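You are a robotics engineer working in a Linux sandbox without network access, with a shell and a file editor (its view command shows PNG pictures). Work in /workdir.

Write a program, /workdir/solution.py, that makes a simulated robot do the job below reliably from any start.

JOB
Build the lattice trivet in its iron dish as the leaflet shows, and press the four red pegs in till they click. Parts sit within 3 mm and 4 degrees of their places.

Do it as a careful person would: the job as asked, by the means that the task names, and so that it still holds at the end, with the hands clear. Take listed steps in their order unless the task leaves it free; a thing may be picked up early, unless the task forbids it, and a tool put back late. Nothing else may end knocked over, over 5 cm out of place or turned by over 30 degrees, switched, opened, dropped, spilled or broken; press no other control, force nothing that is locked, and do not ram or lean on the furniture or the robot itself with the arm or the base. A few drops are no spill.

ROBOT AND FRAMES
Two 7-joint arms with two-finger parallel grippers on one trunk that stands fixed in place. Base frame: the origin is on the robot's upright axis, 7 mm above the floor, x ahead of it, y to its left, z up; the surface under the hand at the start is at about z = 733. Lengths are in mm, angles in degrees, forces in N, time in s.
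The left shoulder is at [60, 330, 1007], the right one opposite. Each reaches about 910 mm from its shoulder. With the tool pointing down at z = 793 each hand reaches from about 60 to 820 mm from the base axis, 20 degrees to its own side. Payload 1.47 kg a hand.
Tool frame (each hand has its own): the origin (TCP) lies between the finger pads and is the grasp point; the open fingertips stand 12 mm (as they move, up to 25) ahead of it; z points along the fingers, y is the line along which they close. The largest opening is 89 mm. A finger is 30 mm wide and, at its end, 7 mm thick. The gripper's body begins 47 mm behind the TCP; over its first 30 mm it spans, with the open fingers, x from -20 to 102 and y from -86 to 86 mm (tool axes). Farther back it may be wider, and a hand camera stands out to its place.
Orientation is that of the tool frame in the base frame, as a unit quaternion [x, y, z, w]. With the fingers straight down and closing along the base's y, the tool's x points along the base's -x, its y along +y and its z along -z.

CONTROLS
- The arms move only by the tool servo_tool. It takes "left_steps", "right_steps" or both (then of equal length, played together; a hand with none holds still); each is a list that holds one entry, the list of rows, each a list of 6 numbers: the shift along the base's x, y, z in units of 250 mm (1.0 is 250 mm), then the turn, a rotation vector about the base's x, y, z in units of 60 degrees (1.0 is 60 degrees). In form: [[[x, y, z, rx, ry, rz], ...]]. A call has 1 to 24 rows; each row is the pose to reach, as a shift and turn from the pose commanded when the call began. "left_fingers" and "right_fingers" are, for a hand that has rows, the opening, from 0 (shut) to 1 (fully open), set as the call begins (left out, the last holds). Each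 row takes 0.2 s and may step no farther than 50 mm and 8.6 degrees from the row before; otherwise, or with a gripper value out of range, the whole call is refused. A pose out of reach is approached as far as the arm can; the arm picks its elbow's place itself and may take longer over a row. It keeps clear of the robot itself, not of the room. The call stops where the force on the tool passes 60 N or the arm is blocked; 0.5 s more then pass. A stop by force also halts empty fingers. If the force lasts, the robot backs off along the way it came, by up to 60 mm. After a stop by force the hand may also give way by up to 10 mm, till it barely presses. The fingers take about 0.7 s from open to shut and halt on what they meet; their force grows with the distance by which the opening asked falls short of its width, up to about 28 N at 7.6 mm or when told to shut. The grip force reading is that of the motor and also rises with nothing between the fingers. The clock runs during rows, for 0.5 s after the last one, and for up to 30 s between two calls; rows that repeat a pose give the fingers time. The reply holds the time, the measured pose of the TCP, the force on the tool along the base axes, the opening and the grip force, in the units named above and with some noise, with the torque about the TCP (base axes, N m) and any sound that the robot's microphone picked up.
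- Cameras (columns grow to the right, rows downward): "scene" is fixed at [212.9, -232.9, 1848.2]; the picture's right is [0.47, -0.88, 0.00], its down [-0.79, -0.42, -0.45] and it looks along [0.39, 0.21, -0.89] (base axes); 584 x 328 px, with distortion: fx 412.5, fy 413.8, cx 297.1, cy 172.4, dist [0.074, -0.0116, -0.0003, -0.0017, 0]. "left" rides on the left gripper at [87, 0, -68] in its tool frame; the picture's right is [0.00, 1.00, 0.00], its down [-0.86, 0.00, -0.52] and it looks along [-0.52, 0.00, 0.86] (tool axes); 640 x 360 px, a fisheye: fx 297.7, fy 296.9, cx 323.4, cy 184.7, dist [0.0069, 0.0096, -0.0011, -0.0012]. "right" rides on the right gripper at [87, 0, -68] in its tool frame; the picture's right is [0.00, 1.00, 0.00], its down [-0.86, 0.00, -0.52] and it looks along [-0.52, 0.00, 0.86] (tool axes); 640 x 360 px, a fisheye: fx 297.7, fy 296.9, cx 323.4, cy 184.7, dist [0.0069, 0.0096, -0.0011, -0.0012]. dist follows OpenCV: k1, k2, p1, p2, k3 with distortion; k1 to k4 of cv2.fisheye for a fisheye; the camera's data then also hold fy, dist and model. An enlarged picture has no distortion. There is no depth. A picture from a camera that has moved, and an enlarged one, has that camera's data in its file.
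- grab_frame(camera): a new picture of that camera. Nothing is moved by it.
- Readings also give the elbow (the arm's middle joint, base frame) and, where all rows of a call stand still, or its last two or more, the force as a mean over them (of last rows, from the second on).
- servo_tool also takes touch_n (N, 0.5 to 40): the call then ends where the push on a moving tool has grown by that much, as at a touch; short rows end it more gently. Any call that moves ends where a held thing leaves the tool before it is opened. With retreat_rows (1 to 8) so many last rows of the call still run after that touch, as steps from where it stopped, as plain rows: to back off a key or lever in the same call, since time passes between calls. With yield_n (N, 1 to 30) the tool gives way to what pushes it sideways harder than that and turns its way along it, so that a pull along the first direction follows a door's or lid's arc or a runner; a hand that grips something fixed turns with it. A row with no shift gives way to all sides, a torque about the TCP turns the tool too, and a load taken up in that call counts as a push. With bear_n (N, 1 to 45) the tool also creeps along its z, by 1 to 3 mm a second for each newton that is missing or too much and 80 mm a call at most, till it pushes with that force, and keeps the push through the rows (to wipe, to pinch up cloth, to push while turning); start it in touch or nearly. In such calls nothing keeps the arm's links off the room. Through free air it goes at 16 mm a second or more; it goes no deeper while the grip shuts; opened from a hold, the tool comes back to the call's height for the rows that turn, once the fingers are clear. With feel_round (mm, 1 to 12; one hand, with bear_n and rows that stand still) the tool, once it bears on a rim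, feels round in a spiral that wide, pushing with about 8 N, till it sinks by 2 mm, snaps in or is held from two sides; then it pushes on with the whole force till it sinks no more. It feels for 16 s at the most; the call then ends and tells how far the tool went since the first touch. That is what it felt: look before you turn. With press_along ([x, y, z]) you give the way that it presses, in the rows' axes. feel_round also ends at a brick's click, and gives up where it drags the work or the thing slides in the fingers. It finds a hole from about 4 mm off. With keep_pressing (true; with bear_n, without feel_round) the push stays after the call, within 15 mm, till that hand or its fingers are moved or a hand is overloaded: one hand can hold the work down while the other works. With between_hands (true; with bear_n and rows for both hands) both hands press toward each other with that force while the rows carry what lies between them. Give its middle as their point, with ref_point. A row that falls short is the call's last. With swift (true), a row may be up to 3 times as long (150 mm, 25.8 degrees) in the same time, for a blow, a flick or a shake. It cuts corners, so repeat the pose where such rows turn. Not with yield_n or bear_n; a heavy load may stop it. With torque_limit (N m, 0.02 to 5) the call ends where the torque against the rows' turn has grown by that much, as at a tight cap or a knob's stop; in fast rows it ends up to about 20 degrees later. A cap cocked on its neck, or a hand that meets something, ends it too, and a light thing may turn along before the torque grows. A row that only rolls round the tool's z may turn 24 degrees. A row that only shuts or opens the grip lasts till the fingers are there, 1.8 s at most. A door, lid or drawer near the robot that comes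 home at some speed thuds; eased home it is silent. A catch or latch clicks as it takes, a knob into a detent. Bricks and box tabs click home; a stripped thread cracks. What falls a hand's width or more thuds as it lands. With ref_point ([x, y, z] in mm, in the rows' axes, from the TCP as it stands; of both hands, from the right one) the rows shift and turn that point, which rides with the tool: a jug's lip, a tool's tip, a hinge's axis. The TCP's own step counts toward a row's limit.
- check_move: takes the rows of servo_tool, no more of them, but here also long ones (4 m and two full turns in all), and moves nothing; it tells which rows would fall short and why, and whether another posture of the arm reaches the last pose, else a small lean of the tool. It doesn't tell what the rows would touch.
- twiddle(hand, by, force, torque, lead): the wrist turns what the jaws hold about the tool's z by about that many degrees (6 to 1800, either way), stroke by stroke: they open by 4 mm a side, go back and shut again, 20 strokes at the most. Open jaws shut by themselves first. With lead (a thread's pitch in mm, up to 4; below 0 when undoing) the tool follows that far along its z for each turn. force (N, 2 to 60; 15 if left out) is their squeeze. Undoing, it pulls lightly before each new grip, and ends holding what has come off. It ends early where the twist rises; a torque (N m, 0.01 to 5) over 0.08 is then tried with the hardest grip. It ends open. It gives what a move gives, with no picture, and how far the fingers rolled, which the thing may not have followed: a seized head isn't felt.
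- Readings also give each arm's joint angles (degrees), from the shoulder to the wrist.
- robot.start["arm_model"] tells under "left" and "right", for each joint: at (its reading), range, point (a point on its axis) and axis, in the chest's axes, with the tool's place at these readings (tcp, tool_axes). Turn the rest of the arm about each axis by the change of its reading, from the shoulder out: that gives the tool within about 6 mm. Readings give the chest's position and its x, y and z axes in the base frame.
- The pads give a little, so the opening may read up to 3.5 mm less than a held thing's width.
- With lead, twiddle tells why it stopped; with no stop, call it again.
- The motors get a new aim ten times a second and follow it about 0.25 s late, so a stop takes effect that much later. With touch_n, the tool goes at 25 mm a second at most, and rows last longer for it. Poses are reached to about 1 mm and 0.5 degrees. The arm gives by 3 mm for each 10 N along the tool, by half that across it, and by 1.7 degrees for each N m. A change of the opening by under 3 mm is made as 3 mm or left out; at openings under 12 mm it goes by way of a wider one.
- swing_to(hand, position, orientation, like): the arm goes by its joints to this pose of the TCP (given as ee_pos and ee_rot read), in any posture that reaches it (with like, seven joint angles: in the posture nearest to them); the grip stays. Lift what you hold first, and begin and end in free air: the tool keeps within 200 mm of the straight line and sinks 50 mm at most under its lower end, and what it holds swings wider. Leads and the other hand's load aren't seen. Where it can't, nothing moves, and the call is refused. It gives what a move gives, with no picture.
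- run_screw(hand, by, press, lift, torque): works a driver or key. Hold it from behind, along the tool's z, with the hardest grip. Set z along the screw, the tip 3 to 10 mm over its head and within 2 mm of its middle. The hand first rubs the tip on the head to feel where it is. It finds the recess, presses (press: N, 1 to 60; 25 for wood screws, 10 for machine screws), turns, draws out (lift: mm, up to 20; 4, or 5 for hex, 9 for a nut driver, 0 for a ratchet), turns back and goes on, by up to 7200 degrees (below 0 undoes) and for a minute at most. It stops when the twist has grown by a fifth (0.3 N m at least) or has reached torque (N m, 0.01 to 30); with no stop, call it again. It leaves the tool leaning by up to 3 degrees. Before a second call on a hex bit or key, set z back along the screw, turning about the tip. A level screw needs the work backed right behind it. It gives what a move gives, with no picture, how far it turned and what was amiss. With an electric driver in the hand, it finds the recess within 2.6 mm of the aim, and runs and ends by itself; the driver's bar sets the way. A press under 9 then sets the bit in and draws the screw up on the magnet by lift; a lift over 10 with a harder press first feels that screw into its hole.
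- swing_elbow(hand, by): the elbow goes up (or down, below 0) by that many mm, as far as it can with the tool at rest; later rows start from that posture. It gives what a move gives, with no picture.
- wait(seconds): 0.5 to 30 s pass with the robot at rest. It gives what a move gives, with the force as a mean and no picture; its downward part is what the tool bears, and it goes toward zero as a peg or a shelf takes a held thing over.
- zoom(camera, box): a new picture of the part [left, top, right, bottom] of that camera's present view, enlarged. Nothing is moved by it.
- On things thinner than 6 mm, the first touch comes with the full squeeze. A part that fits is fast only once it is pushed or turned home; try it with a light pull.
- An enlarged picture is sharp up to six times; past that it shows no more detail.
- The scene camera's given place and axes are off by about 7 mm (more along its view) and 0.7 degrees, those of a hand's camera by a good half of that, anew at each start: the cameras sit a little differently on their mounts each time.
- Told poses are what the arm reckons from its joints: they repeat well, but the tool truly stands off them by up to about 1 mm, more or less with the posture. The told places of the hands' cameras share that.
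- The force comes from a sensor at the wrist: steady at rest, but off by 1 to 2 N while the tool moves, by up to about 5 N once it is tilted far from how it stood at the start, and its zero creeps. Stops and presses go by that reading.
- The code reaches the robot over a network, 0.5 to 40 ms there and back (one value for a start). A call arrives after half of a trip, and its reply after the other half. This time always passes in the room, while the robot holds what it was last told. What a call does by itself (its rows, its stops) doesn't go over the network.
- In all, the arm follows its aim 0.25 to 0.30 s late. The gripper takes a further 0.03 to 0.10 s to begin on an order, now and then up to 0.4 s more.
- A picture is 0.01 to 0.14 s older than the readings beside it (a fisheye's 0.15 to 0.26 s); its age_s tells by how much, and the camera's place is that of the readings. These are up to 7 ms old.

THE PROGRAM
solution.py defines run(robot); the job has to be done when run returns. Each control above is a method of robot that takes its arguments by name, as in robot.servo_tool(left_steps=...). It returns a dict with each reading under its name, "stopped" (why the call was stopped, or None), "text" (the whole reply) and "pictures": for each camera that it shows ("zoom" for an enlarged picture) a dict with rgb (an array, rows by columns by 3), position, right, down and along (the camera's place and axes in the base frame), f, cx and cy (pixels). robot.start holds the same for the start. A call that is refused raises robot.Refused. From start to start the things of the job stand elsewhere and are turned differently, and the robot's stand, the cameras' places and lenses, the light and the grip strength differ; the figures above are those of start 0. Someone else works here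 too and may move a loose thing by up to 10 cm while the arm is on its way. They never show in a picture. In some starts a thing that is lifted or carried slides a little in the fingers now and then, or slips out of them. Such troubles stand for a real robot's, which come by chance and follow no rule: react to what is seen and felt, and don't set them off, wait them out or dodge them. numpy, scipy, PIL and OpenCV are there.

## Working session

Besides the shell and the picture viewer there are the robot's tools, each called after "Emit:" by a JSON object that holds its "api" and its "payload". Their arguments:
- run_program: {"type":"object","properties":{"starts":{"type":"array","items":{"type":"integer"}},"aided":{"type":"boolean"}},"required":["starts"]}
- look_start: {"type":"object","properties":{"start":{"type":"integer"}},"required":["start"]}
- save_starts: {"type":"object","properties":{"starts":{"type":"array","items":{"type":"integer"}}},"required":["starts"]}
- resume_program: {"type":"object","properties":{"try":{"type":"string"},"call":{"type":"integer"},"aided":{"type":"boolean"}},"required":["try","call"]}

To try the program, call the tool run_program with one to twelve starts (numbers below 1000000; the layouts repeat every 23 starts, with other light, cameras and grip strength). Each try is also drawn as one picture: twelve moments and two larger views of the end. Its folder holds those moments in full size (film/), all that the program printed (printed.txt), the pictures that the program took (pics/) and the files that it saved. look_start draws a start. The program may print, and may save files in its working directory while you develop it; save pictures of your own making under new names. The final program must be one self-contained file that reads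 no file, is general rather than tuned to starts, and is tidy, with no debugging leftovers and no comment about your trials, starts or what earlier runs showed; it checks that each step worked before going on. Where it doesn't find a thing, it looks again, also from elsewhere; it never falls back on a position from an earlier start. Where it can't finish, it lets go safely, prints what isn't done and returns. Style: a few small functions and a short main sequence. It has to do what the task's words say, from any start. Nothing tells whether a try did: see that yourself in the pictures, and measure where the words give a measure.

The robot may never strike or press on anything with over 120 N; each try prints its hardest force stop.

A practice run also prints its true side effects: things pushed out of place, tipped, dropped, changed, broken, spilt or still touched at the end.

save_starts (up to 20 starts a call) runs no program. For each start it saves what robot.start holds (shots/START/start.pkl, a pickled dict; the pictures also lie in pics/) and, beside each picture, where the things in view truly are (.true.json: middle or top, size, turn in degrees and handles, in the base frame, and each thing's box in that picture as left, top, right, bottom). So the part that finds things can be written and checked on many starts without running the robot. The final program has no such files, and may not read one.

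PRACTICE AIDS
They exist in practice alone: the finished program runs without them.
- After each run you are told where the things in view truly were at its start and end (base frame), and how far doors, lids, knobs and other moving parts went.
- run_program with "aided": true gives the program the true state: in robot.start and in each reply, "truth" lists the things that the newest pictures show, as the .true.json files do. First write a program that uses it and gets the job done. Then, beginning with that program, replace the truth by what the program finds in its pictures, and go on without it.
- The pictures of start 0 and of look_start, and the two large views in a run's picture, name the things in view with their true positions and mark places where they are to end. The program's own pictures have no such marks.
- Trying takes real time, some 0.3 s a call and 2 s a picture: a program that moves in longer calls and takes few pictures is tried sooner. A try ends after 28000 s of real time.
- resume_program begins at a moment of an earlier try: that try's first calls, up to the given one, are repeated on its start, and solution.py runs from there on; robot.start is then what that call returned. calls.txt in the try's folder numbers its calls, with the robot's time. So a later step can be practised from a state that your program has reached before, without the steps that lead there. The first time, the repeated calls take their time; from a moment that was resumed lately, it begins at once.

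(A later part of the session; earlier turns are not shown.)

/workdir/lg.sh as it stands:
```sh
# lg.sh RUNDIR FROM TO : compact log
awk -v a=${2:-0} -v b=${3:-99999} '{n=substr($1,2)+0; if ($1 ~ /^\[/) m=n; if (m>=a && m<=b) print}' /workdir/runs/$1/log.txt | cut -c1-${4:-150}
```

```bash
cd /workdir && ls && bash lg.sh 037_start73 470 500 && cat src/70_handle.py
```

```text
build.sh
dev
lg.sh
pics
resume.sh
runs
shots
solution.py
src
start0
tile.py
truth.py
[470 t857]     servo r {'bear_n': 22.0, 'press_along': [0, 0, -1]} [729.9 -42.4 809.1] F [-5.6 -3.3 21.6] w 17.2  
[471 t859]     servo r {'bear_n': 21.6, 'press_along': [0, 0, -1]} [729.7 -42.6 809. ] F [-2.5 -1.4 20.5] w 17.2  
[472 t861]     servo r {'bear_n': 10.8, 'press_along': [0, 0, -1]} [729.9 -42.5 809. ] F [ 0.8 -0.6 10.9] w 17.2  
[473 t864]     servo r {'bear_n': 2.0, 'press_along': [0, 0, -1]} [730.2 -42.4 809.1] F [3.4 0.7 1.1] w 17.2  
[474 t865]     servo r {'right_fingers': 29} [729.2 -42.2 807.4] F [ 0.6  0.2 -0.1] w 29.2  
[475 t867]     servo r  [728.5 -41.5 857.7] F [ 0.8  0.5 -0.5] w 29.2  
[475 t867] >> press_home [10]
[476 t869]     swing r  [739.5 -33.7 864.5] F [ 0.6  0.5 -0.1] w 29.2 [ 21  58   3  48   2  65 -25] 
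[477 t870]     servo r {'right_fingers': 0} [739.6 -33.8 864.6] F [0.8 0.4 0. ] w 0.0  
[479 t871]   fit 76 look_at_dish dish 12 m=0.61 [ 0.  -0.2  0.9 -0.1  0.2 -0.2] err [ 0.  -0.3  0.8 -0.4]
[479 t871]   fit 77 look_at_dish long maple slat 11 m=0.58 [ 0.1 -0.  -0.   0.   0.   0. ] err [ 0.1 -0.2  0.3 -0.4]
[480 t873]     servo r {'touch_n': 4} [740.1 -34.7 842. ] F [0.7 0.6 0.4] w 0.0  
[481 t876]     servo r {'touch_n': 3} [740.7 -34.  818.8] F [0.4 0.2 1.1] w 0.0  the force on the tool change
[482 t878]     servo r {'bear_n': 13.0, 'press_along': [0, 0, -1]} [742.6 -32.  818.5] F [-0.6  1.  12.7] w 0.0  
[483 t880]     servo r {'bear_n': 22.0, 'press_along': [0, 0, -1]} [742.5 -30.4 818.2] F [-2.5  1.  20.9] w 0.0  
[484 t883]     servo r {'bear_n': 28.0, 'press_along': [0, 0, -1]} [742.5 -30.2 818. ] F [-5.4 -1.5 27.6] w 0.0  
[485 t885]     servo r {'bear_n': 33.0, 'press_along': [0, 0, -1]} [742.3 -30.2 818. ] F [-4.5 -1.  32.8] w 0.0  
[486 t888]     servo r {'bear_n': 38.0, 'press_along': [0, 0, -1]} [742.2 -30.4 818.2] F [-0.4  0.6  2.3] w 0.0  the arm was blocked; the com
[487 t890]     servo r {'bear_n': 42.0, 'press_along': [0, 0, -1]} [745.7 -26.  801.6] F [-0.1 -0.1  3.1] w 0.0  the force on the tool passed
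[488 t892]     servo r {'bear_n': 45.0, 'press_along': [0, 0, -1]} [750.5 -24.3 801.3] F [-17.7  -7.9  44. ] w 0.0  
[489 t895]     servo r {'bear_n': 45.0, 'press_along': [0, 0, -1]} [750.8 -24.7 801.8] F [-1.1 -0.5  3.9] w 0.0  the arm was blocked (hand on
[490 t898]     servo r {'bear_n': 45.0, 'press_along': [0, 0, -1]} [756.6 -22.2 801.6] F [-0.7  0.3  4.8] w 0.0  the arm was blocked (hand on
[491 t900]     servo r {'touch_n': 5} [756.6 -22.2 801.5] F [0.5 0.1 2.5] w 0.0  the force on the tool change
[492 t902]     servo r {'bear_n': 45.0, 'press_along': [0, 0, -1]} [763.2 -19.2 787.7] F [-18.2  -7.3  41.3] w 0.0  
[493 t905]     servo r {'bear_n': 41.199999999999996, 'press_along': [0, 0, -1]} [762.9 -19.5 787.9] F [-3.5  0.2  4. ] w 0.0  the arm was blocked (ha
[494 t908]     servo r {'bear_n': 20.599999999999998, 'press_along': [0, 0, -1]} [756.  -22.4 787.8] F [-2.3  2.5 20.1] w 0.0  
[495 t910]     servo r {'bear_n': 2.0, 'press_along': [0, 0, -1]} [744.7 -30.7 787.8] F [6.  5.8 2.2] w 0.0  
[496 t912]     servo r  [742.1 -33.6 834.4] F [ 0.5  1.  -0.2] w 0.0  
[496 t912] TROUBLE the red peg is not in its place
Setback: the red peg is not in its place.
[496 t912] >> free_hands []
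[499 t916]     servo r  [742.2 -33.4 884.2] F [ 0.7  0.7 -0.7] w 0.0  
[500 t918]     swing r  [ 379.4 -410.6  977.7] F [0.3 0.3 0.1] w 0.0 [-14 -28   0 142   0  66 -14] 
[500 t918] >> survey []
# ---------------------------------------------------------------- handling the parts

IN_HAND = (2, 0.7, 1.4, 0.3, 3, 0.3)
IN_OTHER_HAND = (1, 1, 1, 1, 1.5, 1)
HARDEST_BEARING = 45
PRESS_FORCES = (13, 22, 28, 33, 38, 42, 45, 45, 45, 50)


def look_at_part(arm, part):
    """The part as it lies under the hovering hand."""
    view = arm.look(part.position, part.shape.view_angle)
    head = apply(part.pose, [0, 0, HEAD_HEIGHT / 2])
    if part.shape is PEG and head[2] < arm.bench.z + HEAD_RADIUS + 1.5:
        seen = peg_at(np.r_[head[:2], arm.bench.z], [view])
    else:
        seen = fit([part], [view], ON_BENCH, blockers=arm.bench.things(without=part))
    if seen.match < LEAST_MATCH:
        raise Trouble(f'the {part.shape.name} is no longer where it was')
    return seen


def close_on(arm, shape, grip):
    arm.set_fingers(0)
    if not -4 < arm.opening - grip.width < 2.5:
        arm.set_fingers(max(arm.opening, grip.width) + PLAY)
        raise Trouble(f'the {arm.name} hand got no proper hold of the {shape.name}')
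    arm.held, arm.grip = Thing(shape, inv(grip.pose)), grip


def release(arm):
    arm.held = None
    arm.set_fingers(arm.grip.opening)


def take_easiest(choices, plan):
    """Picks up the part, with the arm, for which plan finds the easiest reach; returns that arm if there is one."""
    reach, part = min(((plan(arm, part), part) for arm, part in choices), key=lambda c: c[0], default=(Reach(), None))
    return take(reach.arm, part, reach, plan) if reach else None


def take(arm, part, reach, plan):
    """Picks a part up after a last look from just above it, and plans anew if it lies otherwise than thought."""
    arm.other.park()
    arm.set_fingers(LOOK_OPENING)
    for _ in range(3):
        arm.travel(shift(z=HOVER) @ reach.tool)
        seen = look_at_part(arm, part)
        arm.bench.loose[arm.bench.loose.index(part)] = seen
        tool = seen.pose @ inv(part.pose) @ reach.tool
        if abs(part.pose[2, 2]) > 0.9 and part.shape is PEG:
            tool = shift(*seen.position - part.position) @ reach.tool
        if norm(seen.position - part.position) < 4 and norm(twist_to(tool, reach.tool)) < 10:
            break
        part, reach = seen, plan(arm, seen)
        if not reach:
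            raise Trouble(f'the {part.shape.name} cannot be reached any more')
    arm.set_fingers(reach.grip.opening)
    arm.move(shift(z=30) @ tool, touch_n=4)
    if arm.move(tool, touch_n=4) and arm.pose[2, 3] > tool[2, 3] + 3:
        raise Trouble(f'the fingers met something above the {part.shape.name}')
    arm.bench.lifted = part.shape
    close_on(arm, part.shape, reach.grip)
    arm.bench.loose.remove(seen)
    arm.rise(HOVER)
    return arm


def look_at_load(holder, onlooker, doubt):
    """Finds out how a held part sits between the fingers; a slat that is not where expected may have swivelled."""
    shape, pads, fits = holder.held.shape, shift(z=fingertip(holder.opening) - 8), []
    view = onlooker.look(holder.load().position, shape.view_angle)
    hand = [] if onlooker is holder else [Thing(Shape('hand', None, hand_boxes(holder.grip.width)), holder.pose)]
    for swivel in [0] if shape is PEG else both_ways(0, 7, 14, 21):
        pose = holder.pose @ pads @ rot('y', swivel) @ inv(pads) @ holder.held.pose
        fits.append(fit([Thing(shape, pose)], [view], doubt, holder.pose, hand))
        if fits[-1].match > 0.5:
            break
    seen = max(fits, key=lambda thing: thing.match)
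    return seen if seen.match > 0.3 else holder.load()


def look_in_hand(arm):
    arm.held = Thing(arm.held.shape, inv(arm.pose) @ look_at_load(arm, arm, IN_HAND).pose)


def hand_over(giver, puts):
    """Passes the held part to the other hand, which takes it so that it can make one of the puts."""
    taker = giver.other
    look_in_hand(giver)
    meeting = plan_meeting(giver, puts)
    if not meeting:
        raise Trouble(f'the hands find no way to pass the {giver.held.shape.name}')
    giver.travel(meeting.tool)
    look_in_hand(giver)
    part, grip = giver.load(), meeting.grip
    taker.set_fingers(LOOK_OPENING)
    taker.travel(part.pose @ grip.pose @ shift(z=-HOVER))
    part = look_at_load(giver, taker, IN_OTHER_HAND)
    taker.set_fingers(grip.opening)
    if taker.move(part.pose @ grip.pose, touch_n=4):
        raise Trouble('the hands touched while passing a part')
    close_on(taker, part.shape, grip)
    release(giver)
    giver.move(giver.aim @ shift(z=-HOVER), step=10)
    giver.park()
    return taker


def look_at_dish(arm):
    """Finds the dish anew from just above it; returns the frame of the lattice in it."""
    bench, blockers = arm.bench, [arm.load()] if arm.held else []
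    view = arm.look((bench.dish.position + apply(arm.pose, [0, 0, 90])) / 2)
    dish = fit([bench.dish] + bench.lattice(), [view], (2, 2, 0.7, 0.15, 0.15, 0.7), blockers=blockers)
    if dish.match < 0.3:
        raise Trouble('the dish is no longer where it was')
    bench.dish = Thing(DISH, shift(*dish.position[:2], bench.z) @ rot('z', heading(dish.pose[:3, 0])))
    if not bench.built:
        return dish.pose
    parts = bench.lattice(dish.pose)
    first = fit(parts, [view], (1, 0.3, 0.05, 0.02, 0.02, 0.2), dish.pose, blockers)
    return first.pose @ inv(parts[0].pose) @ dish.pose


def push_in(arm, low_enough=-np.inf):
    """Pushes ever harder till a click is heard or the tool is low enough, then eases off.

    The arm bends sideways in step with the push, so its aim is set off against that lest the dish be dragged along.
    """
    def bear(newtons, before):
        set_off = (arm.aim - start)[:2, 3]
        aside = (set_off + 0.25 * arm.push()[:2]) * newtons / before - set_off
        arm.bear(float(np.clip(newtons, 2, HARDEST_BEARING)), aside)

    start = arm.aim
    for before, force in zip(PRESS_FORCES[:1] + PRESS_FORCES, PRESS_FORCES):
        if force > HARDEST_BEARING:
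            arm.move(shift(z=-8) @ arm.aim, step=0.5, touch_n=force - HARDEST_BEARING)
        bear(force, before)
        if arm.bench.click_heard or arm.pose[2, 3] < low_enough:
            break
    push = max(arm.push()[2], 4)
    for before, force in ((push, push), (push, push / 2), (push / 2, 2)):
        bear(force, before)


def settle_slat(arm, z):
    """Lets a slat that has touched down find its notches; tells whether the tool got near to height z."""
    if arm.pose[2, 3] > z + 1.5:
        arm.bear(4, feel_round=3)
    return arm.pose[2, 3] < z + 3.5


def settle_peg(arm, z):
    """If a peg has touched down in its hole, pushes it deep enough to stand by itself; tells whether it got there."""
    arm.bear(6)
    if arm.pose[2, 3] > z + STEM_LENGTH - 2.3:
        return False
    deep = max(z + 8, arm.pose[2, 3] - 5.3)
    push_in(arm, deep)
    return arm.pose[2, 3] < deep + 1


def lower_into(arm, place):
    """Lowers the held part until it sits; where it lands on an edge, looks again and tries a little to each side."""
    settle = settle_peg if arm.held.shape is PEG else settle_slat
    for nudge in [np.zeros(3)] * 2 + list(2.3 * rot('z', [0, 180, 60, 240, 120, 300])[:, :3, 0]):
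        look_in_hand(arm)
        seat = look_at_dish(arm) @ place @ inv(arm.held.pose)
        seat = shift(*apply(rot('z', heading(seat[:3, 0])), nudge)) @ seat
        arm.move(shift(z=26) @ seat, touch_n=4)
        arm.move(shift(z=-4) @ seat, step=2, touch_n=4)
        if settle(arm, seat[2, 3]):
            return
        arm.rise(seat[2, 3] + HOVER - arm.aim[2, 3])
    raise Trouble(f'the {arm.held.shape.name} does not go into its place')


def put_in_place(arm, step):
    """Carries the held part to the dish and lets it go in its place."""
    bench, (shape, place) = arm.bench, LEAFLET[step]
    reach = reach_to_put(arm, arm.grip, shape, bench.dish.pose @ place, bench.points())
    if not reach:
        raise Trouble(f'the place of the {shape.name} is out of reach')
    arm.travel(shift(z=HOVER) @ reach.tool)
    lower_into(arm, inv(bench.dish.pose) @ shift(z=-3) @ reach.tool @ inv(arm.grip.pose))
    release(arm)
    arm.rise(HOVER)
    bench.built.add(step)


def set_down(arm):
    """Lays the held part on a free spot, or else on whatever is under it."""
    reach = plan_setting_down(arm)
    if reach:
        arm.travel(shift(z=HOVER) @ reach.tool)
        arm.bench.loose.append(Thing(arm.held.shape, shift(z=-3) @ reach.tool @ inv(arm.grip.pose)))
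    arm.move(shift(z=arm.bench.z - arm.load().points()[:, 2].min() - 2) @ arm.aim, step=3, touch_n=3)
    release(arm)
    arm.rise(HOVER)


def press_home(arms, bench, step):
    """Presses a part down with the shut fingers: a slat must then lie at its height, and a peg must have clicked."""
    shape, place = LEAFLET[step]
    reach = min(plan_pressing(arm, Thing(shape, bench.dish.pose @ place)) for arm in arms)
    if not reach:
        raise Trouble(f'no hand can press on the {shape.name}')
    arm, on_top = reach.arm, inv(bench.dish.pose) @ shift(z=-3) @ reach.tool
    arm.other.park()
    arm.travel(shift(z=HOVER) @ reach.tool)
    arm.set_fingers(0)
    home = look_at_dish(arm) @ on_top
    arm.move(shift(z=30) @ home, touch_n=4)
    if arm.move(shift(z=-5) @ home, step=3, touch_n=3):
        push_in(arm) if shape is PEG else arm.bear(6)
    proud = arm.pose[2, 3] - home[2, 3]
    arm.rise(HOVER)
    if not -3.5 < proud < (STEM_LENGTH - 3 if shape is PEG else 2.7):
        bench.built.remove(step)
        raise Trouble(f'the {shape.name} is not in its place')
    if shape is PEG and not bench.click_heard:
        raise Trouble('a peg did not click')
    bench.click_heard = False
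    bench.pressed.add(step)


def fetch(arms, bench, step):
    """Gets the part for a step into a hand that can put it in its place; returns that arm."""
    shape, goal = LEAFLET[step][0], bench.dish.pose @ LEAFLET[step][1]
    for _ in range(3):
        parts = [part for part in bench.loose if part.shape is shape]
        in_the_way = [part for part in parts if shape is not PEG and part.position[2] > bench.z + 13]
        choices = list(itertools.product(arms, in_the_way or parts))
        if not choices:
            raise Trouble(f'no {shape.name} is to be seen')
        if arm := take_easiest(choices, lambda arm, part: plan_direct(arm, part, goal)):
            return arm
        puts = {arm: ways_to_put(arm, shape, goal) for arm in arms}
        if arm := take_easiest(choices, lambda arm, part: plan_giving(arm, part, puts[arm.other])):
            return hand_over(arm, puts[arm.other])
        if arm := take_easiest(choices, plan_taking):
            set_down(arm)
    raise Trouble(f'no hand can bring a {shape.name} to its place')
```

```bash
cd /workdir && cat src/40_motion.py src/90_main.py; cat lg.sh
```

```text
# ---------------------------------------------------------------- moving

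class Arm(Kinematics):
    """One arm with its gripper and camera."""

    def __init__(self, robot, name, bench):
        start = robot.start
        super().__init__(np.add(start['chest position'], start['arm_model'][name]['point'][0]), name == 'left')
        self.robot, self.name, self.bench = robot, name, bench
        self.other = None
        self.held, self.grip = None, None
        self.note(start)
        self.aim, self.force_at_rest = self.pose, self.force
        self.lens = start['pictures'][name]
        self.mount = inv(self.pose) @ camera_pose(self.lens)
        self.mount_error = np.eye(4)

    def note(self, reply):
        self.reply = reply
        self.pose = shift(*reply[self.name + '_ee_pos'])
        self.pose[:3, :3] = Rotation.from_quat(reply[self.name + '_ee_rot']).as_matrix()
        self.joints = np.array(reply[self.name + '_joint angles'])
        self.force = np.array(reply[self.name + '_ft_force'])
        self.opening = reply[self.name + '_grip_width']
        self.bench.click_heard |= bool(re.search('heard.*(snap|click)', reply['text']))
        if self.held and self.opening < self.grip.width / 2:
            lost, self.held, self.aim = self.held, None, self.pose
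            raise Trouble(f'the {lost.shape.name} slipped out of the {self.name} hand')

    def rest(self):
        self.note(self.robot.wait(seconds=0.5))
        self.force_at_rest = self.force

    def push(self):
        """How the force on the tool has changed since it last rested."""
        return self.force - self.force_at_rest

    def move(self, goal, step=25.0, opening=None, still=0, **options):
        """Moves in a straight line; tells whether something stopped the hand on its way."""
        start, twist = self.aim, twist_to(goal, self.aim)
        count = int(max(norm(twist[:3]) / step, norm(twist[3:]) / 6)) + 1
        shares = np.minimum(np.arange(1, count + still + 1) / count, 1)[:24]
        options[self.name + '_steps'] = [np.outer(shares, twist / [250, 250, 250, 60, 60, 60]).tolist()]
        if opening is not None:
            options[self.name + '_fingers'] = float(min(opening / FULL_OPENING, 1))
        self.note(self.robot.servo_tool(**options))
        stopped, share = self.reply['stopped'], shares[-1]
        if stopped:
            share = (self.pose[:3, 3] - start[:3, 3]) @ twist[:3] / max(twist[:3] @ twist[:3], 1e-6)
        self.aim = from_twist(np.r_[start[:3, 3], 0, 0, 0] + share * twist) @ shift(*-start[:3, 3]) @ start
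        if 'measured one' in (stopped or '') or norm(self.aim[:3, 3] - self.pose[:3, 3]) > 20:
            self.aim = self.pose
        if not stopped and share < 1:
            return self.move(goal, step, still=still, **options)
        return bool(stopped)

    def rise(self, height):
        self.move(shift(z=height) @ self.aim, step=10)
        self.aim = self.pose

    def bear(self, force, aside=(0, 0), **options):
        """Bears down with a force on what the hand touches."""
        self.move(shift(*aside) @ self.aim, still=8, bear_n=force, press_along=[0, 0, -1], **options)
        self.aim = shift(z=self.pose[2, 3] - self.aim[2, 3]) @ self.aim

    def set_fingers(self, opening):
        self.move(self.aim, opening=opening, still=2)

    def load(self):
        """The held part in the base frame."""
        return Thing(self.held.shape, self.pose @ self.held.pose)

    def room(self, joints, other_joints=None, loaded=True):
        """For each posture, how far the arm stays from the surroundings and from the other arm."""
        centres, radii = self.balls(joints, held=loaded and self.held)
        others, other_radii = self.other.balls(self.other.joints if other_joints is None else other_joints)
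        to_other = (norm(centres[:, :, None] - others[0]) - other_radii).min(2)
        return (np.minimum(self.bench.distance(centres), to_other) - radii).min(1)

    def best_posture(self, pose):
        """The easiest clear posture for a tool pose and its cost; the cost is infinite if there is none."""
        q = self.postures(pose)
        if not len(q):
            return None, np.inf
        centres, radii = self.balls(q, hand=False)
        room = (self.bench.distance(centres) - radii).min(1)
        slack = abs(q[:, None] - JOINT_RANGE).min((1, 2))
        cost = ((q[:, 2] / 50) ** 2 + (q[:, 4] / 110) ** 2 + (q[:, 6] / 130) ** 4 + (np.maximum(8 - slack, 0) / 5) ** 2
                + (np.maximum(45 - q[:, 3], 0) / 12) ** 2 + (np.maximum(70 - room, 0) / 25) ** 2)
        cost[room < 15] = np.inf
        return q[cost.argmin()], cost.min()

    def way_is_clear(self, stops):
        """Whether swinging through these postures comes no nearer to anything than its ends do."""
        path = np.vstack([np.linspace(a, b, 25) for a, b in zip([self.joints] + stops, stops)])
        room = self.room(path)
        return room.min() > min(20, room[0] - 2, max(room[-1] - 2, -5))

    def swing(self, pose, joints, splits=2):
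        """Goes to a pose by the joints; a swing that the robot finds too wide is made in halves."""
        try:
            self.note(self.robot.swing_to(hand=self.name, position=pose[:3, 3].tolist(), like=joints.tolist(),
                                          orientation=Rotation.from_matrix(pose[:3, :3]).as_quat().tolist()))
        except self.robot.Refused as refusal:
            if not splits:
                raise Trouble(f'the {self.name} arm cannot swing: {refusal}') from refusal
            halfway = (self.joints + joints) / 2
            self.swing(self.frames(halfway)[-1][0], halfway, splits - 1)
            self.swing(pose, joints, splits - 1)
        self.aim = self.pose if self.reply['stopped'] else pose
        if self.reply['stopped']:
            raise Trouble(f'the {self.name} arm was stopped: {self.reply["stopped"]}')

    def stops_between(self, goal, joints, bow):
        """Postures on a line to the goal that bows out by a vector."""
        count = max(int(abs(joints - self.joints).max() / 45) + 1, 2 + (norm(bow) > 45))
        for share in np.arange(1, count) / count:
            between = self.joints + share * (joints - self.joints)
            pose = self.frames(between)[-1][0]
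            pose[:3, 3] = (1 - share) * self.aim[:3, 3] + share * goal[:3, 3] + bow * np.sin(np.pi * share)
            yield min(self.postures(pose), key=lambda q: norm(q - between), default=between)

    def routes(self, goal, joints):
        """Lists of postures by which to reach the goal, the lowest and most direct first."""
        yield []
        bows = np.array(list(itertools.product((0, -90, -200), (0, 90, -90), (15, 60, 150))))
        for bow in bows[norm(bows * [1, 1, 2]).argsort()]:
            yield list(self.stops_between(goal, joints, bow))

    def travel(self, goal):
        """Goes to a pose in free air by a way that is clear of everything known."""
        joints, cost = self.best_posture(goal)
        for route in self.routes(goal, joints) if cost < np.inf else ():
            if self.way_is_clear(route + [joints]):
                for stop in route:
                    self.swing(self.frames(stop)[-1][0], stop)
                return self.swing(goal, joints)
        raise Trouble(f'the {self.name} arm has no clear way to {goal[:3, 3].round()}')

    def home(self):
        y = max(self.shoulder[1] * 1.5, self.bench.right_end(380) + 170)
        return tool_down((380, y, self.bench.z + 230), 0)

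    def parked_posture(self):
        return np.array([heading(self.home()[:3, 3] - self.shoulder), -25, 0, 140, 0, 65, 0]) * self.signs

    def park(self):
        if norm(twist_to(self.home(), self.aim)) > 25:
            self.travel(self.home())

    def look(self, target, half_angle=90):
        """Enlarges a square of the camera's view about a point, as wide as the view allows."""
        self.rest()
        ray = apply(inv(self.pose @ self.mount @ self.mount_error), target)
        off_axis = ray[:2] * np.arctan2(norm(ray[:2]), ray[2]) / max(norm(ray[:2]), 1e-6)
        size = np.array(self.lens['rgb'].shape[1::-1])
        half = min(int(self.lens['f'] * np.radians(half_angle)), size[1] // 2)
        centre = np.clip(self.lens['f'] * off_axis + [self.lens['cx'], self.lens['cy']], half, size - half)
        reply = self.robot.zoom(camera=self.name, box=np.r_[centre - half, centre + half].astype(int).tolist())
        return View(reply['pictures']['zoom'], self.name, self.mount, self.mount_error, self.opening)


# ---------------------------------------------------------------- the job

PATIENCE = 5


def free_hands(arms):
    """Brings both hands clear of the work and of each other, with nothing in them."""
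    for arm in sorted(arms, key=lambda arm: bool(arm.held)):
        with suppress(Trouble):
            arm.rest()
        if norm(arm.pose[:3, 3] - arm.other.pose[:3, 3]) < 90:
            arm.move(arm.aim @ shift(z=-HOVER), step=10)
        elif arm.pose[2, 3] < arm.bench.z + 90:
            arm.rise(HOVER)
        if arm.held:
            set_down(arm)
        arm.park()


def build(arms, bench):
    """Does the leaflet's steps that are still to do, in their order."""
    for step in range(len(LEAFLET)):
        if step not in bench.built:
            put_in_place(fetch(arms, bench, step), step)
        if step not in bench.pressed:
            press_home(arms, bench, step)


def run(robot):
    bench = Bench()
    arms = left, right = Arm(robot, 'left', bench), Arm(robot, 'right', bench)
    left.other, right.other = right, left
    setbacks = []
    while len(bench.pressed) < len(LEAFLET) and setbacks.count(len(bench.pressed)) < PATIENCE:
        try:
            if setbacks:
                free_hands(arms)
            survey(arms, bench, offset=(0, 30, -30)[len(setbacks) % 3])
            build(arms, bench)
        except (Trouble, robot.Refused) as trouble:
            print(f'Setback: {trouble}.')
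            setbacks.append(len(bench.pressed))
    with suppress(Trouble):
        free_hands(arms)
    undone = [shape.name for step, (shape, _) in enumerate(LEAFLET) if step not in bench.pressed]
    print(f'Not done: {", ".join(undone)}.' if undone else 'Done: the lattice is built and all four pegs have clicked.')


# lg.sh RUNDIR FROM TO : compact log
awk -v a=${2:-0} -v b=${3:-99999} '{n=substr($1,2)+0; if ($1 ~ /^\[/) m=n; if (m>=a && m<=b) print}' /workdir/runs/$1/log.txt | cut -c1-${4:-150}
```

```bash
cd /workdir && bash lg.sh 037_start73 455 469 190; bash lg.sh 037_start73 486 490 400; ls runs/037_start73 runs/037_start73/film; grep -n "^48[5-9]\|^ *48[5-9]" runs/037_start73/calls.txt | cut -c1-300
```

```text
[455 t833]     servo r {'touch_n': 4} [472.3  -8.1 911.4] F [0.8 1.3 1.9] w 28.9  
[456 t835]     servo r {'right_fingers': 0} [472.4  -8.1 911.4] F [1.3 1.1 2. ] w 17.2  
[457 t836]     servo l {'left_fingers': 17} [463.6  53.6 910.9] F [-0.7  0.2  2.1] w 16.8  
[458 t838]     servo l  [470.4 102.5 918.1] F [-0.8  0.   2.1] w 16.8  
[459 t840]     swing l  [380.  495.2 977.7] F [-0.3  0.1  0.2] w 16.8 [-27 -22   0 137   0  65 -27] 
[459 t840] >> put_in_place [10]
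[460 t842]     swing r  [601.8 -25.  897.9] F [0.1 0.5 1.5] w 17.2 [13 43  4 74 38 80 26] 
[461 t843]     swing r  [730.  -41.9 855.5] F [0.6 0.  0.3] w 17.2 [24 54  0 57 -5 60 25] 
[463 t844]   fit 73 look_at_load red peg 1 m=0.71 [ 0.2  0.1  0.5  0.1 -0.7  0. ] err [ 0.3 -0.7 -0.7 46.8]
[465 t845]   fit 74 look_at_dish dish 11 m=0.62 [-0.   0.1  0.3 -0.2 -0.  -0. ] err [-0.  -0.1  0.2 -0.3]
[465 t845]   fit 75 look_at_dish long maple slat 10 m=0.65 [ 0.1 -0.  -0.   0.  -0.  -0. ] err [-0.  -0.  -0.3 -0.3]
[466 t847]     servo r {'touch_n': 4} [728.7 -41.6 828.1] F [ 0.6  0.1 -0.2] w 17.2  
[467 t850]     servo r {'touch_n': 4} [729.5 -41.8 817.4] F [0.9 0.2 0.5] w 17.2  the force on the tool change
[468 t852]     servo r {'bear_n': 6, 'press_along': [0, 0, -1]} [730.  -41.6 816.8] F [ 0.  -0.7  5.4] w 17.2  
[469 t854]     servo r {'bear_n': 13.0, 'press_along': [0, 0, -1]} [730.6 -42.2 815.4] F [-4.9 -3.3 13. ] w 17.2  
[486 t888]     servo r {'bear_n': 38.0, 'press_along': [0, 0, -1]} [742.2 -30.4 818.2] F [-0.4  0.6  2.3] w 0.0  the arm was blocked; the com
[487 t890]     servo r {'bear_n': 42.0, 'press_along': [0, 0, -1]} [745.7 -26.  801.6] F [-0.1 -0.1  3.1] w 0.0  the force on the tool passed
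[488 t892]     servo r {'bear_n': 45.0, 'press_along': [0, 0, -1]} [750.5 -24.3 801.3] F [-17.7  -7.9  44. ] w 0.0  
[489 t895]     servo r {'bear_n': 45.0, 'press_along': [0, 0, -1]} [750.8 -24.7 801.8] F [-1.1 -0.5  3.9] w 0.0  the arm was blocked (hand on
[490 t898]     servo r {'bear_n': 45.0, 'press_along': [0, 0, -1]} [756.6 -22.2 801.6] F [-0.7  0.3  4.8] w 0.0  the arm was blocked (hand on
runs/037_start73:
calls.txt
film
film.png
fit001.jpg
fit002.jpg
fit003.jpg
fit004.jpg
fit005.jpg
fit006.jpg
fit007.jpg
fit008.jpg
fit009.jpg
fit010.jpg
fit011.jpg
fit012.jpg
fit013.jpg
fit014.jpg
fit015.jpg
fit016.jpg
fit017.jpg
fit018.jpg
fit019.jpg
fit020.jpg
fit021.jpg
fit022.jpg
fit023.jpg
fit024.jpg
fit025.jpg
fit026.jpg
fit027.jpg
fit028.jpg
fit029.jpg
fit030.jpg
fit031.jpg
fit032.jpg
fit033.jpg
fit034.jpg
fit035.jpg
fit036.jpg
fit037.jpg
fit038.jpg
fit039.jpg
fit040.jpg
fit041.jpg
fit042.jpg
fit043.jpg
fit044.jpg
fit045.jpg
fit046.jpg
fit047.jpg
fit048.jpg
fit049.jpg
fit050.jpg
fit051.jpg
fit052.jpg
fit053.jpg
fit054.jpg
fit055.jpg
fit056.jpg
fit057.jpg
fit058.jpg
fit059.jpg
fit060.jpg
fit061.jpg
fit062.jpg
fit063.jpg
fit064.jpg
fit065.jpg
fit066.jpg
fit067.jpg
fit068.jpg
fit069.jpg
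fit070.jpg
fit071.jpg
fit072.jpg
fit073.jpg
fit074.jpg
fit075.jpg
fit076.jpg
fit077.jpg
fit078.jpg
fit079.jpg
fit080.jpg
fit081.jpg
fit082.jpg
fit083.jpg
fit084.jpg
fit085.jpg
fit086.jpg
fit087.jpg
fit088.jpg
fit089.jpg
log.txt
pics
printed.txt
solution.py
state102.txt
state128.txt
state154.txt
state180.txt
state206.txt
state233.txt
state261.txt
state318.txt
state376.txt
state432.txt
state563.txt
state676.txt
state71.txt
survey2.pkl
survey3.pkl
survey4.pkl

runs/037_start73/film:
00_0s.png
01_39s.png
02_73s.png
03_171s.png
04_241s.png
05_342s.png
06_423s.png
07_611s.png
08_843s.png
09_1039s.png
10_1226s.png
11_1298s.png
485:485 885.0 s servo_tool
486:486 887.9 s servo_tool
487:487 889.9 s servo_tool
488:488 892.3 s servo_tool
489:489 895.1 s servo_tool
```

```bash
cd /workdir && bash lg.sh 037_start73 500 612 170 | grep -v "swing\| fit .* \(survey\|find\)" | tail -75
```

```text
[500 t918] >> survey []
[501 t919]     servo r {'right_fingers': 0} [ 379.8 -410.4  977.6] F [0.4 0.2 0. ] w 0.0  
[533 t958]     servo l {'left_fingers': 0} [380.1 494.9 977.1] F [-0.2 -0.2  0.1] w 0.0  
[563 t994] stock z 747.45 wall -572.0 2.0 built [0, 1, 2, 3, 4, 5, 6, 7, 8, 9] 12s
[563 t994]       dish [ 674. -125.  748.] 92 [-0.  0.  1.] m=0.57 [-0.2 -0.2  0.4  0.5]
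[563 t994]       peg block [732. 178. 758.] 93 [0. 0. 1.] m=0.69 [-0.4  0.1 -0.7 -0.5]
[563 t994]       red peg [724. -53. 781.] -3 [-0.  0.  1.] m=0.74 [ -0.4  -0.4  -0.7 -48.6]
[563 t994] >> fetch [10]
[563 t994]   plan plan_direct left 2.3 0.3s (array([722., -51., 811.]), array([ 0.2 , -0.23, -0.95]), array([-4.,  0., 30.]), 18.0)
[563 t994]   plan plan_direct right 1.9 0.4s (array([722., -53., 810.]), array([ 0.14, -0.03, -0.99]), array([-3.,  0., 28.]), 18.0)
[563 t994] >> take []
[565 t1028]     servo r {'right_fingers': 40} [ 380.  -410.1  977.4] F [0.3 0.8 0.1] w 40.2  
[568 t1032]   fit 78 look_at_part red peg 1 m=0.79 [-0.3 -0.   0.   0.  -0.  -0. ] err [ -0.8  -0.5  -0.6 -48.6]
[569 t1034]     servo r {'right_fingers': 29} [722.1 -52.5 859.9] F [ 0.5  0.6 -0.4] w 28.9  
[570 t1036]     servo r {'touch_n': 4} [721.7 -52.6 839.3] F [ 0.1  0.3 -0.3] w 28.9  
[571 t1037]     servo r {'touch_n': 4} [721.5 -52.7 809.5] F [ 0.7  0.6 -0.2] w 28.9  
[572 t1039]     servo r {'right_fingers': 0} [721.5 -52.8 809.7] F [ 0.3  0.6 -0.1] w 17.2  
[573 t1040]     servo r  [721.8 -52.7 860. ] F [ 0.4  0.7 -0.3] w 17.2  
[573 t1040] >> put_in_place [10]
[576 t1043]   fit 79 look_at_load red peg 1 m=0.76 [ 0.5  0.  -0.2  0.1  1.3  0. ] err [ -0.7  -0.1  -0.7 -63.5]
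[578 t1044]   fit 80 look_at_dish dish 11 m=0.57 [-0.4 -0.5  0.2  0.3 -0.1 -0. ] err [ 0.4 -0.8  0.5 -0.5]
[578 t1044]   fit 81 look_at_dish long maple slat 10 m=0.59 [ 0.1 -0.1 -0.  -0.  -0.  -0.1] err [ 0.4  0.2  0.  -0.6]
[579 t1046]     servo r {'touch_n': 4} [720.8 -52.5 830.4] F [ 0.5  0.5 -0.5] w 17.2  
[580 t1048]     servo r {'touch_n': 4} [721.1 -52.2 819.1] F [ 0.5  0.5 -0.3] w 17.2  the force on the tool change
[581 t1050]     servo r {'bear_n': 6, 'press_along': [0, 0, -1]} [721.2 -52.  819.1] F [-3.2 -1.3  5.8] w 17.2  
[582 t1053]     servo r {'bear_n': 13.0, 'press_along': [0, 0, -1]} [721.1 -52.1 818.8] F [-6.1 -1.9 12.6] w 17.2  
[583 t1055]     servo r {'bear_n': 22.0, 'press_along': [0, 0, -1]} [720.5 -52.6 808.4] F [-5.8 -2.7 22.7] w 17.2  
[584 t1057]     servo r {'bear_n': 23.2, 'press_along': [0, 0, -1]} [720.3 -52.8 808.3] F [-3.7 -1.2 23.4] w 17.2  
[585 t1060]     servo r {'bear_n': 11.6, 'press_along': [0, 0, -1]} [720.8 -52.6 808.3] F [-1.6  0.1 11.1] w 17.2  
[586 t1062]     servo r {'bear_n': 2.0, 'press_along': [0, 0, -1]} [721.  -52.6 808.3] F [0.7 1.3 2. ] w 17.2  
[587 t1063]     servo r {'right_fingers': 29} [720.6 -53.  806.4] F [ 0.3  0.9 -0.4] w 29.2  
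[588 t1065]     servo r  [720.6 -53.  856.6] F [ 0.2  0.6 -0.6] w 29.2  
[588 t1065] >> press_home [10]
[590 t1069]     servo r {'right_fingers': 0} [730.8 -44.7 865.6] F [ 0.3  0.7 -0.3] w 0.0  
[592 t1070]   fit 82 look_at_dish dish 12 m=0.62 [0.2 0.3 0.9 0.  0.1 0. ] err [ 0.6 -0.6  0.9 -0.5]
[592 t1070]   fit 83 look_at_dish long maple slat 11 m=0.61 [ 0.1 -0.1  0.  -0.   0.  -0. ] err [-0.3 -0.5  0.4 -0.5]
[593 t1071]     servo r {'touch_n': 4} [731.1 -44.7 842.8] F [ 0.2  0.8 -0.6] w 0.0  
[594 t1074]     servo r {'touch_n': 3} [731.2 -44.5 818.8] F [0.2 0.6 0.2] w 0.0  the force on the tool change
[595 t1076]     servo r {'bear_n': 13.0, 'press_along': [0, 0, -1]} [733.8 -42.6 818.4] F [-1.3  1.1 12.8] w 0.0  
[596 t1079]     servo r {'bear_n': 22.0, 'press_along': [0, 0, -1]} [733.5 -41.3 818.1] F [-4.3  0.4 22.6] w 0.0  
[597 t1081]     servo r {'bear_n': 28.0, 'press_along': [0, 0, -1]} [733.3 -41.1 818. ] F [-5.2 -0.4 27.6] w 0.0  
[598 t1083]     servo r {'bear_n': 33.0, 'press_along': [0, 0, -1]} [733.1 -41.1 817.7] F [-3.8  0.  32.9] w 0.0  
[599 t1086]     servo r {'bear_n': 38.0, 'press_along': [0, 0, -1]} [733.7 -40.9 817.7] F [0.3 0.7 1.3] w 0.0  the arm was blocked; the com
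[600 t1088]     servo r {'bear_n': 42.0, 'press_along': [0, 0, -1]} [738.9 -36.5 814.8] F [-10.9  -2.4  40.3] w 0.0  
[601 t1091]     servo r {'bear_n': 45.0, 'press_along': [0, 0, -1]} [740.  -36.5 812.5] F [ 1.   1.7 -0.2] w 0.0  the arm was blocked; the com
[602 t1094]     servo r {'bear_n': 45.0, 'press_along': [0, 0, -1]} [743.  -33.9 801. ] F [-17.9  -5.6  41. ] w 0.0  
[603 t1096]     servo r {'bear_n': 45.0, 'press_along': [0, 0, -1]} [743.5 -34.1 801.4] F [-1.3  0.6  2.9] w 0.0  the arm was blocked (hand on
[604 t1098]     servo r {'touch_n': 5} [743.5 -34.3 801.4] F [0.3 1.  1. ] w 0.0  the force on the tool change
[605 t1100]     servo r {'bear_n': 45.0, 'press_along': [0, 0, -1]} [750.  -29.7 787.8] F [-15.8  -4.9  40.2] w 0.0  
[606 t1103]     servo r {'bear_n': 40.6, 'press_along': [0, 0, -1]} [749.8 -29.8 788. ] F [-3.4 -0.1  3.6] w 0.0  the arm was blocked (hand on
[607 t1106]     servo r {'bear_n': 20.3, 'press_along': [0, 0, -1]} [743.2 -32.2 787.7] F [-6.   1.7 20.7] w 0.0  
[608 t1108]     servo r {'bear_n': 2.0, 'press_along': [0, 0, -1]} [734.3 -39.8 787.8] F [5.8 5.8 1.6] w 0.0  
[609 t1110]     servo r  [732.5 -43.6 833.7] F [ 0.7  0.5 -0.7] w 0.0  
[609 t1110] TROUBLE the red peg is not in its place
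Setback: the red peg is not in its place.
[609 t1110] >> free_hands []
[612 t1114]     servo r  [732.7 -43.7 884.3] F [ 0.4  0.5 -0.7] w 0.0  
```

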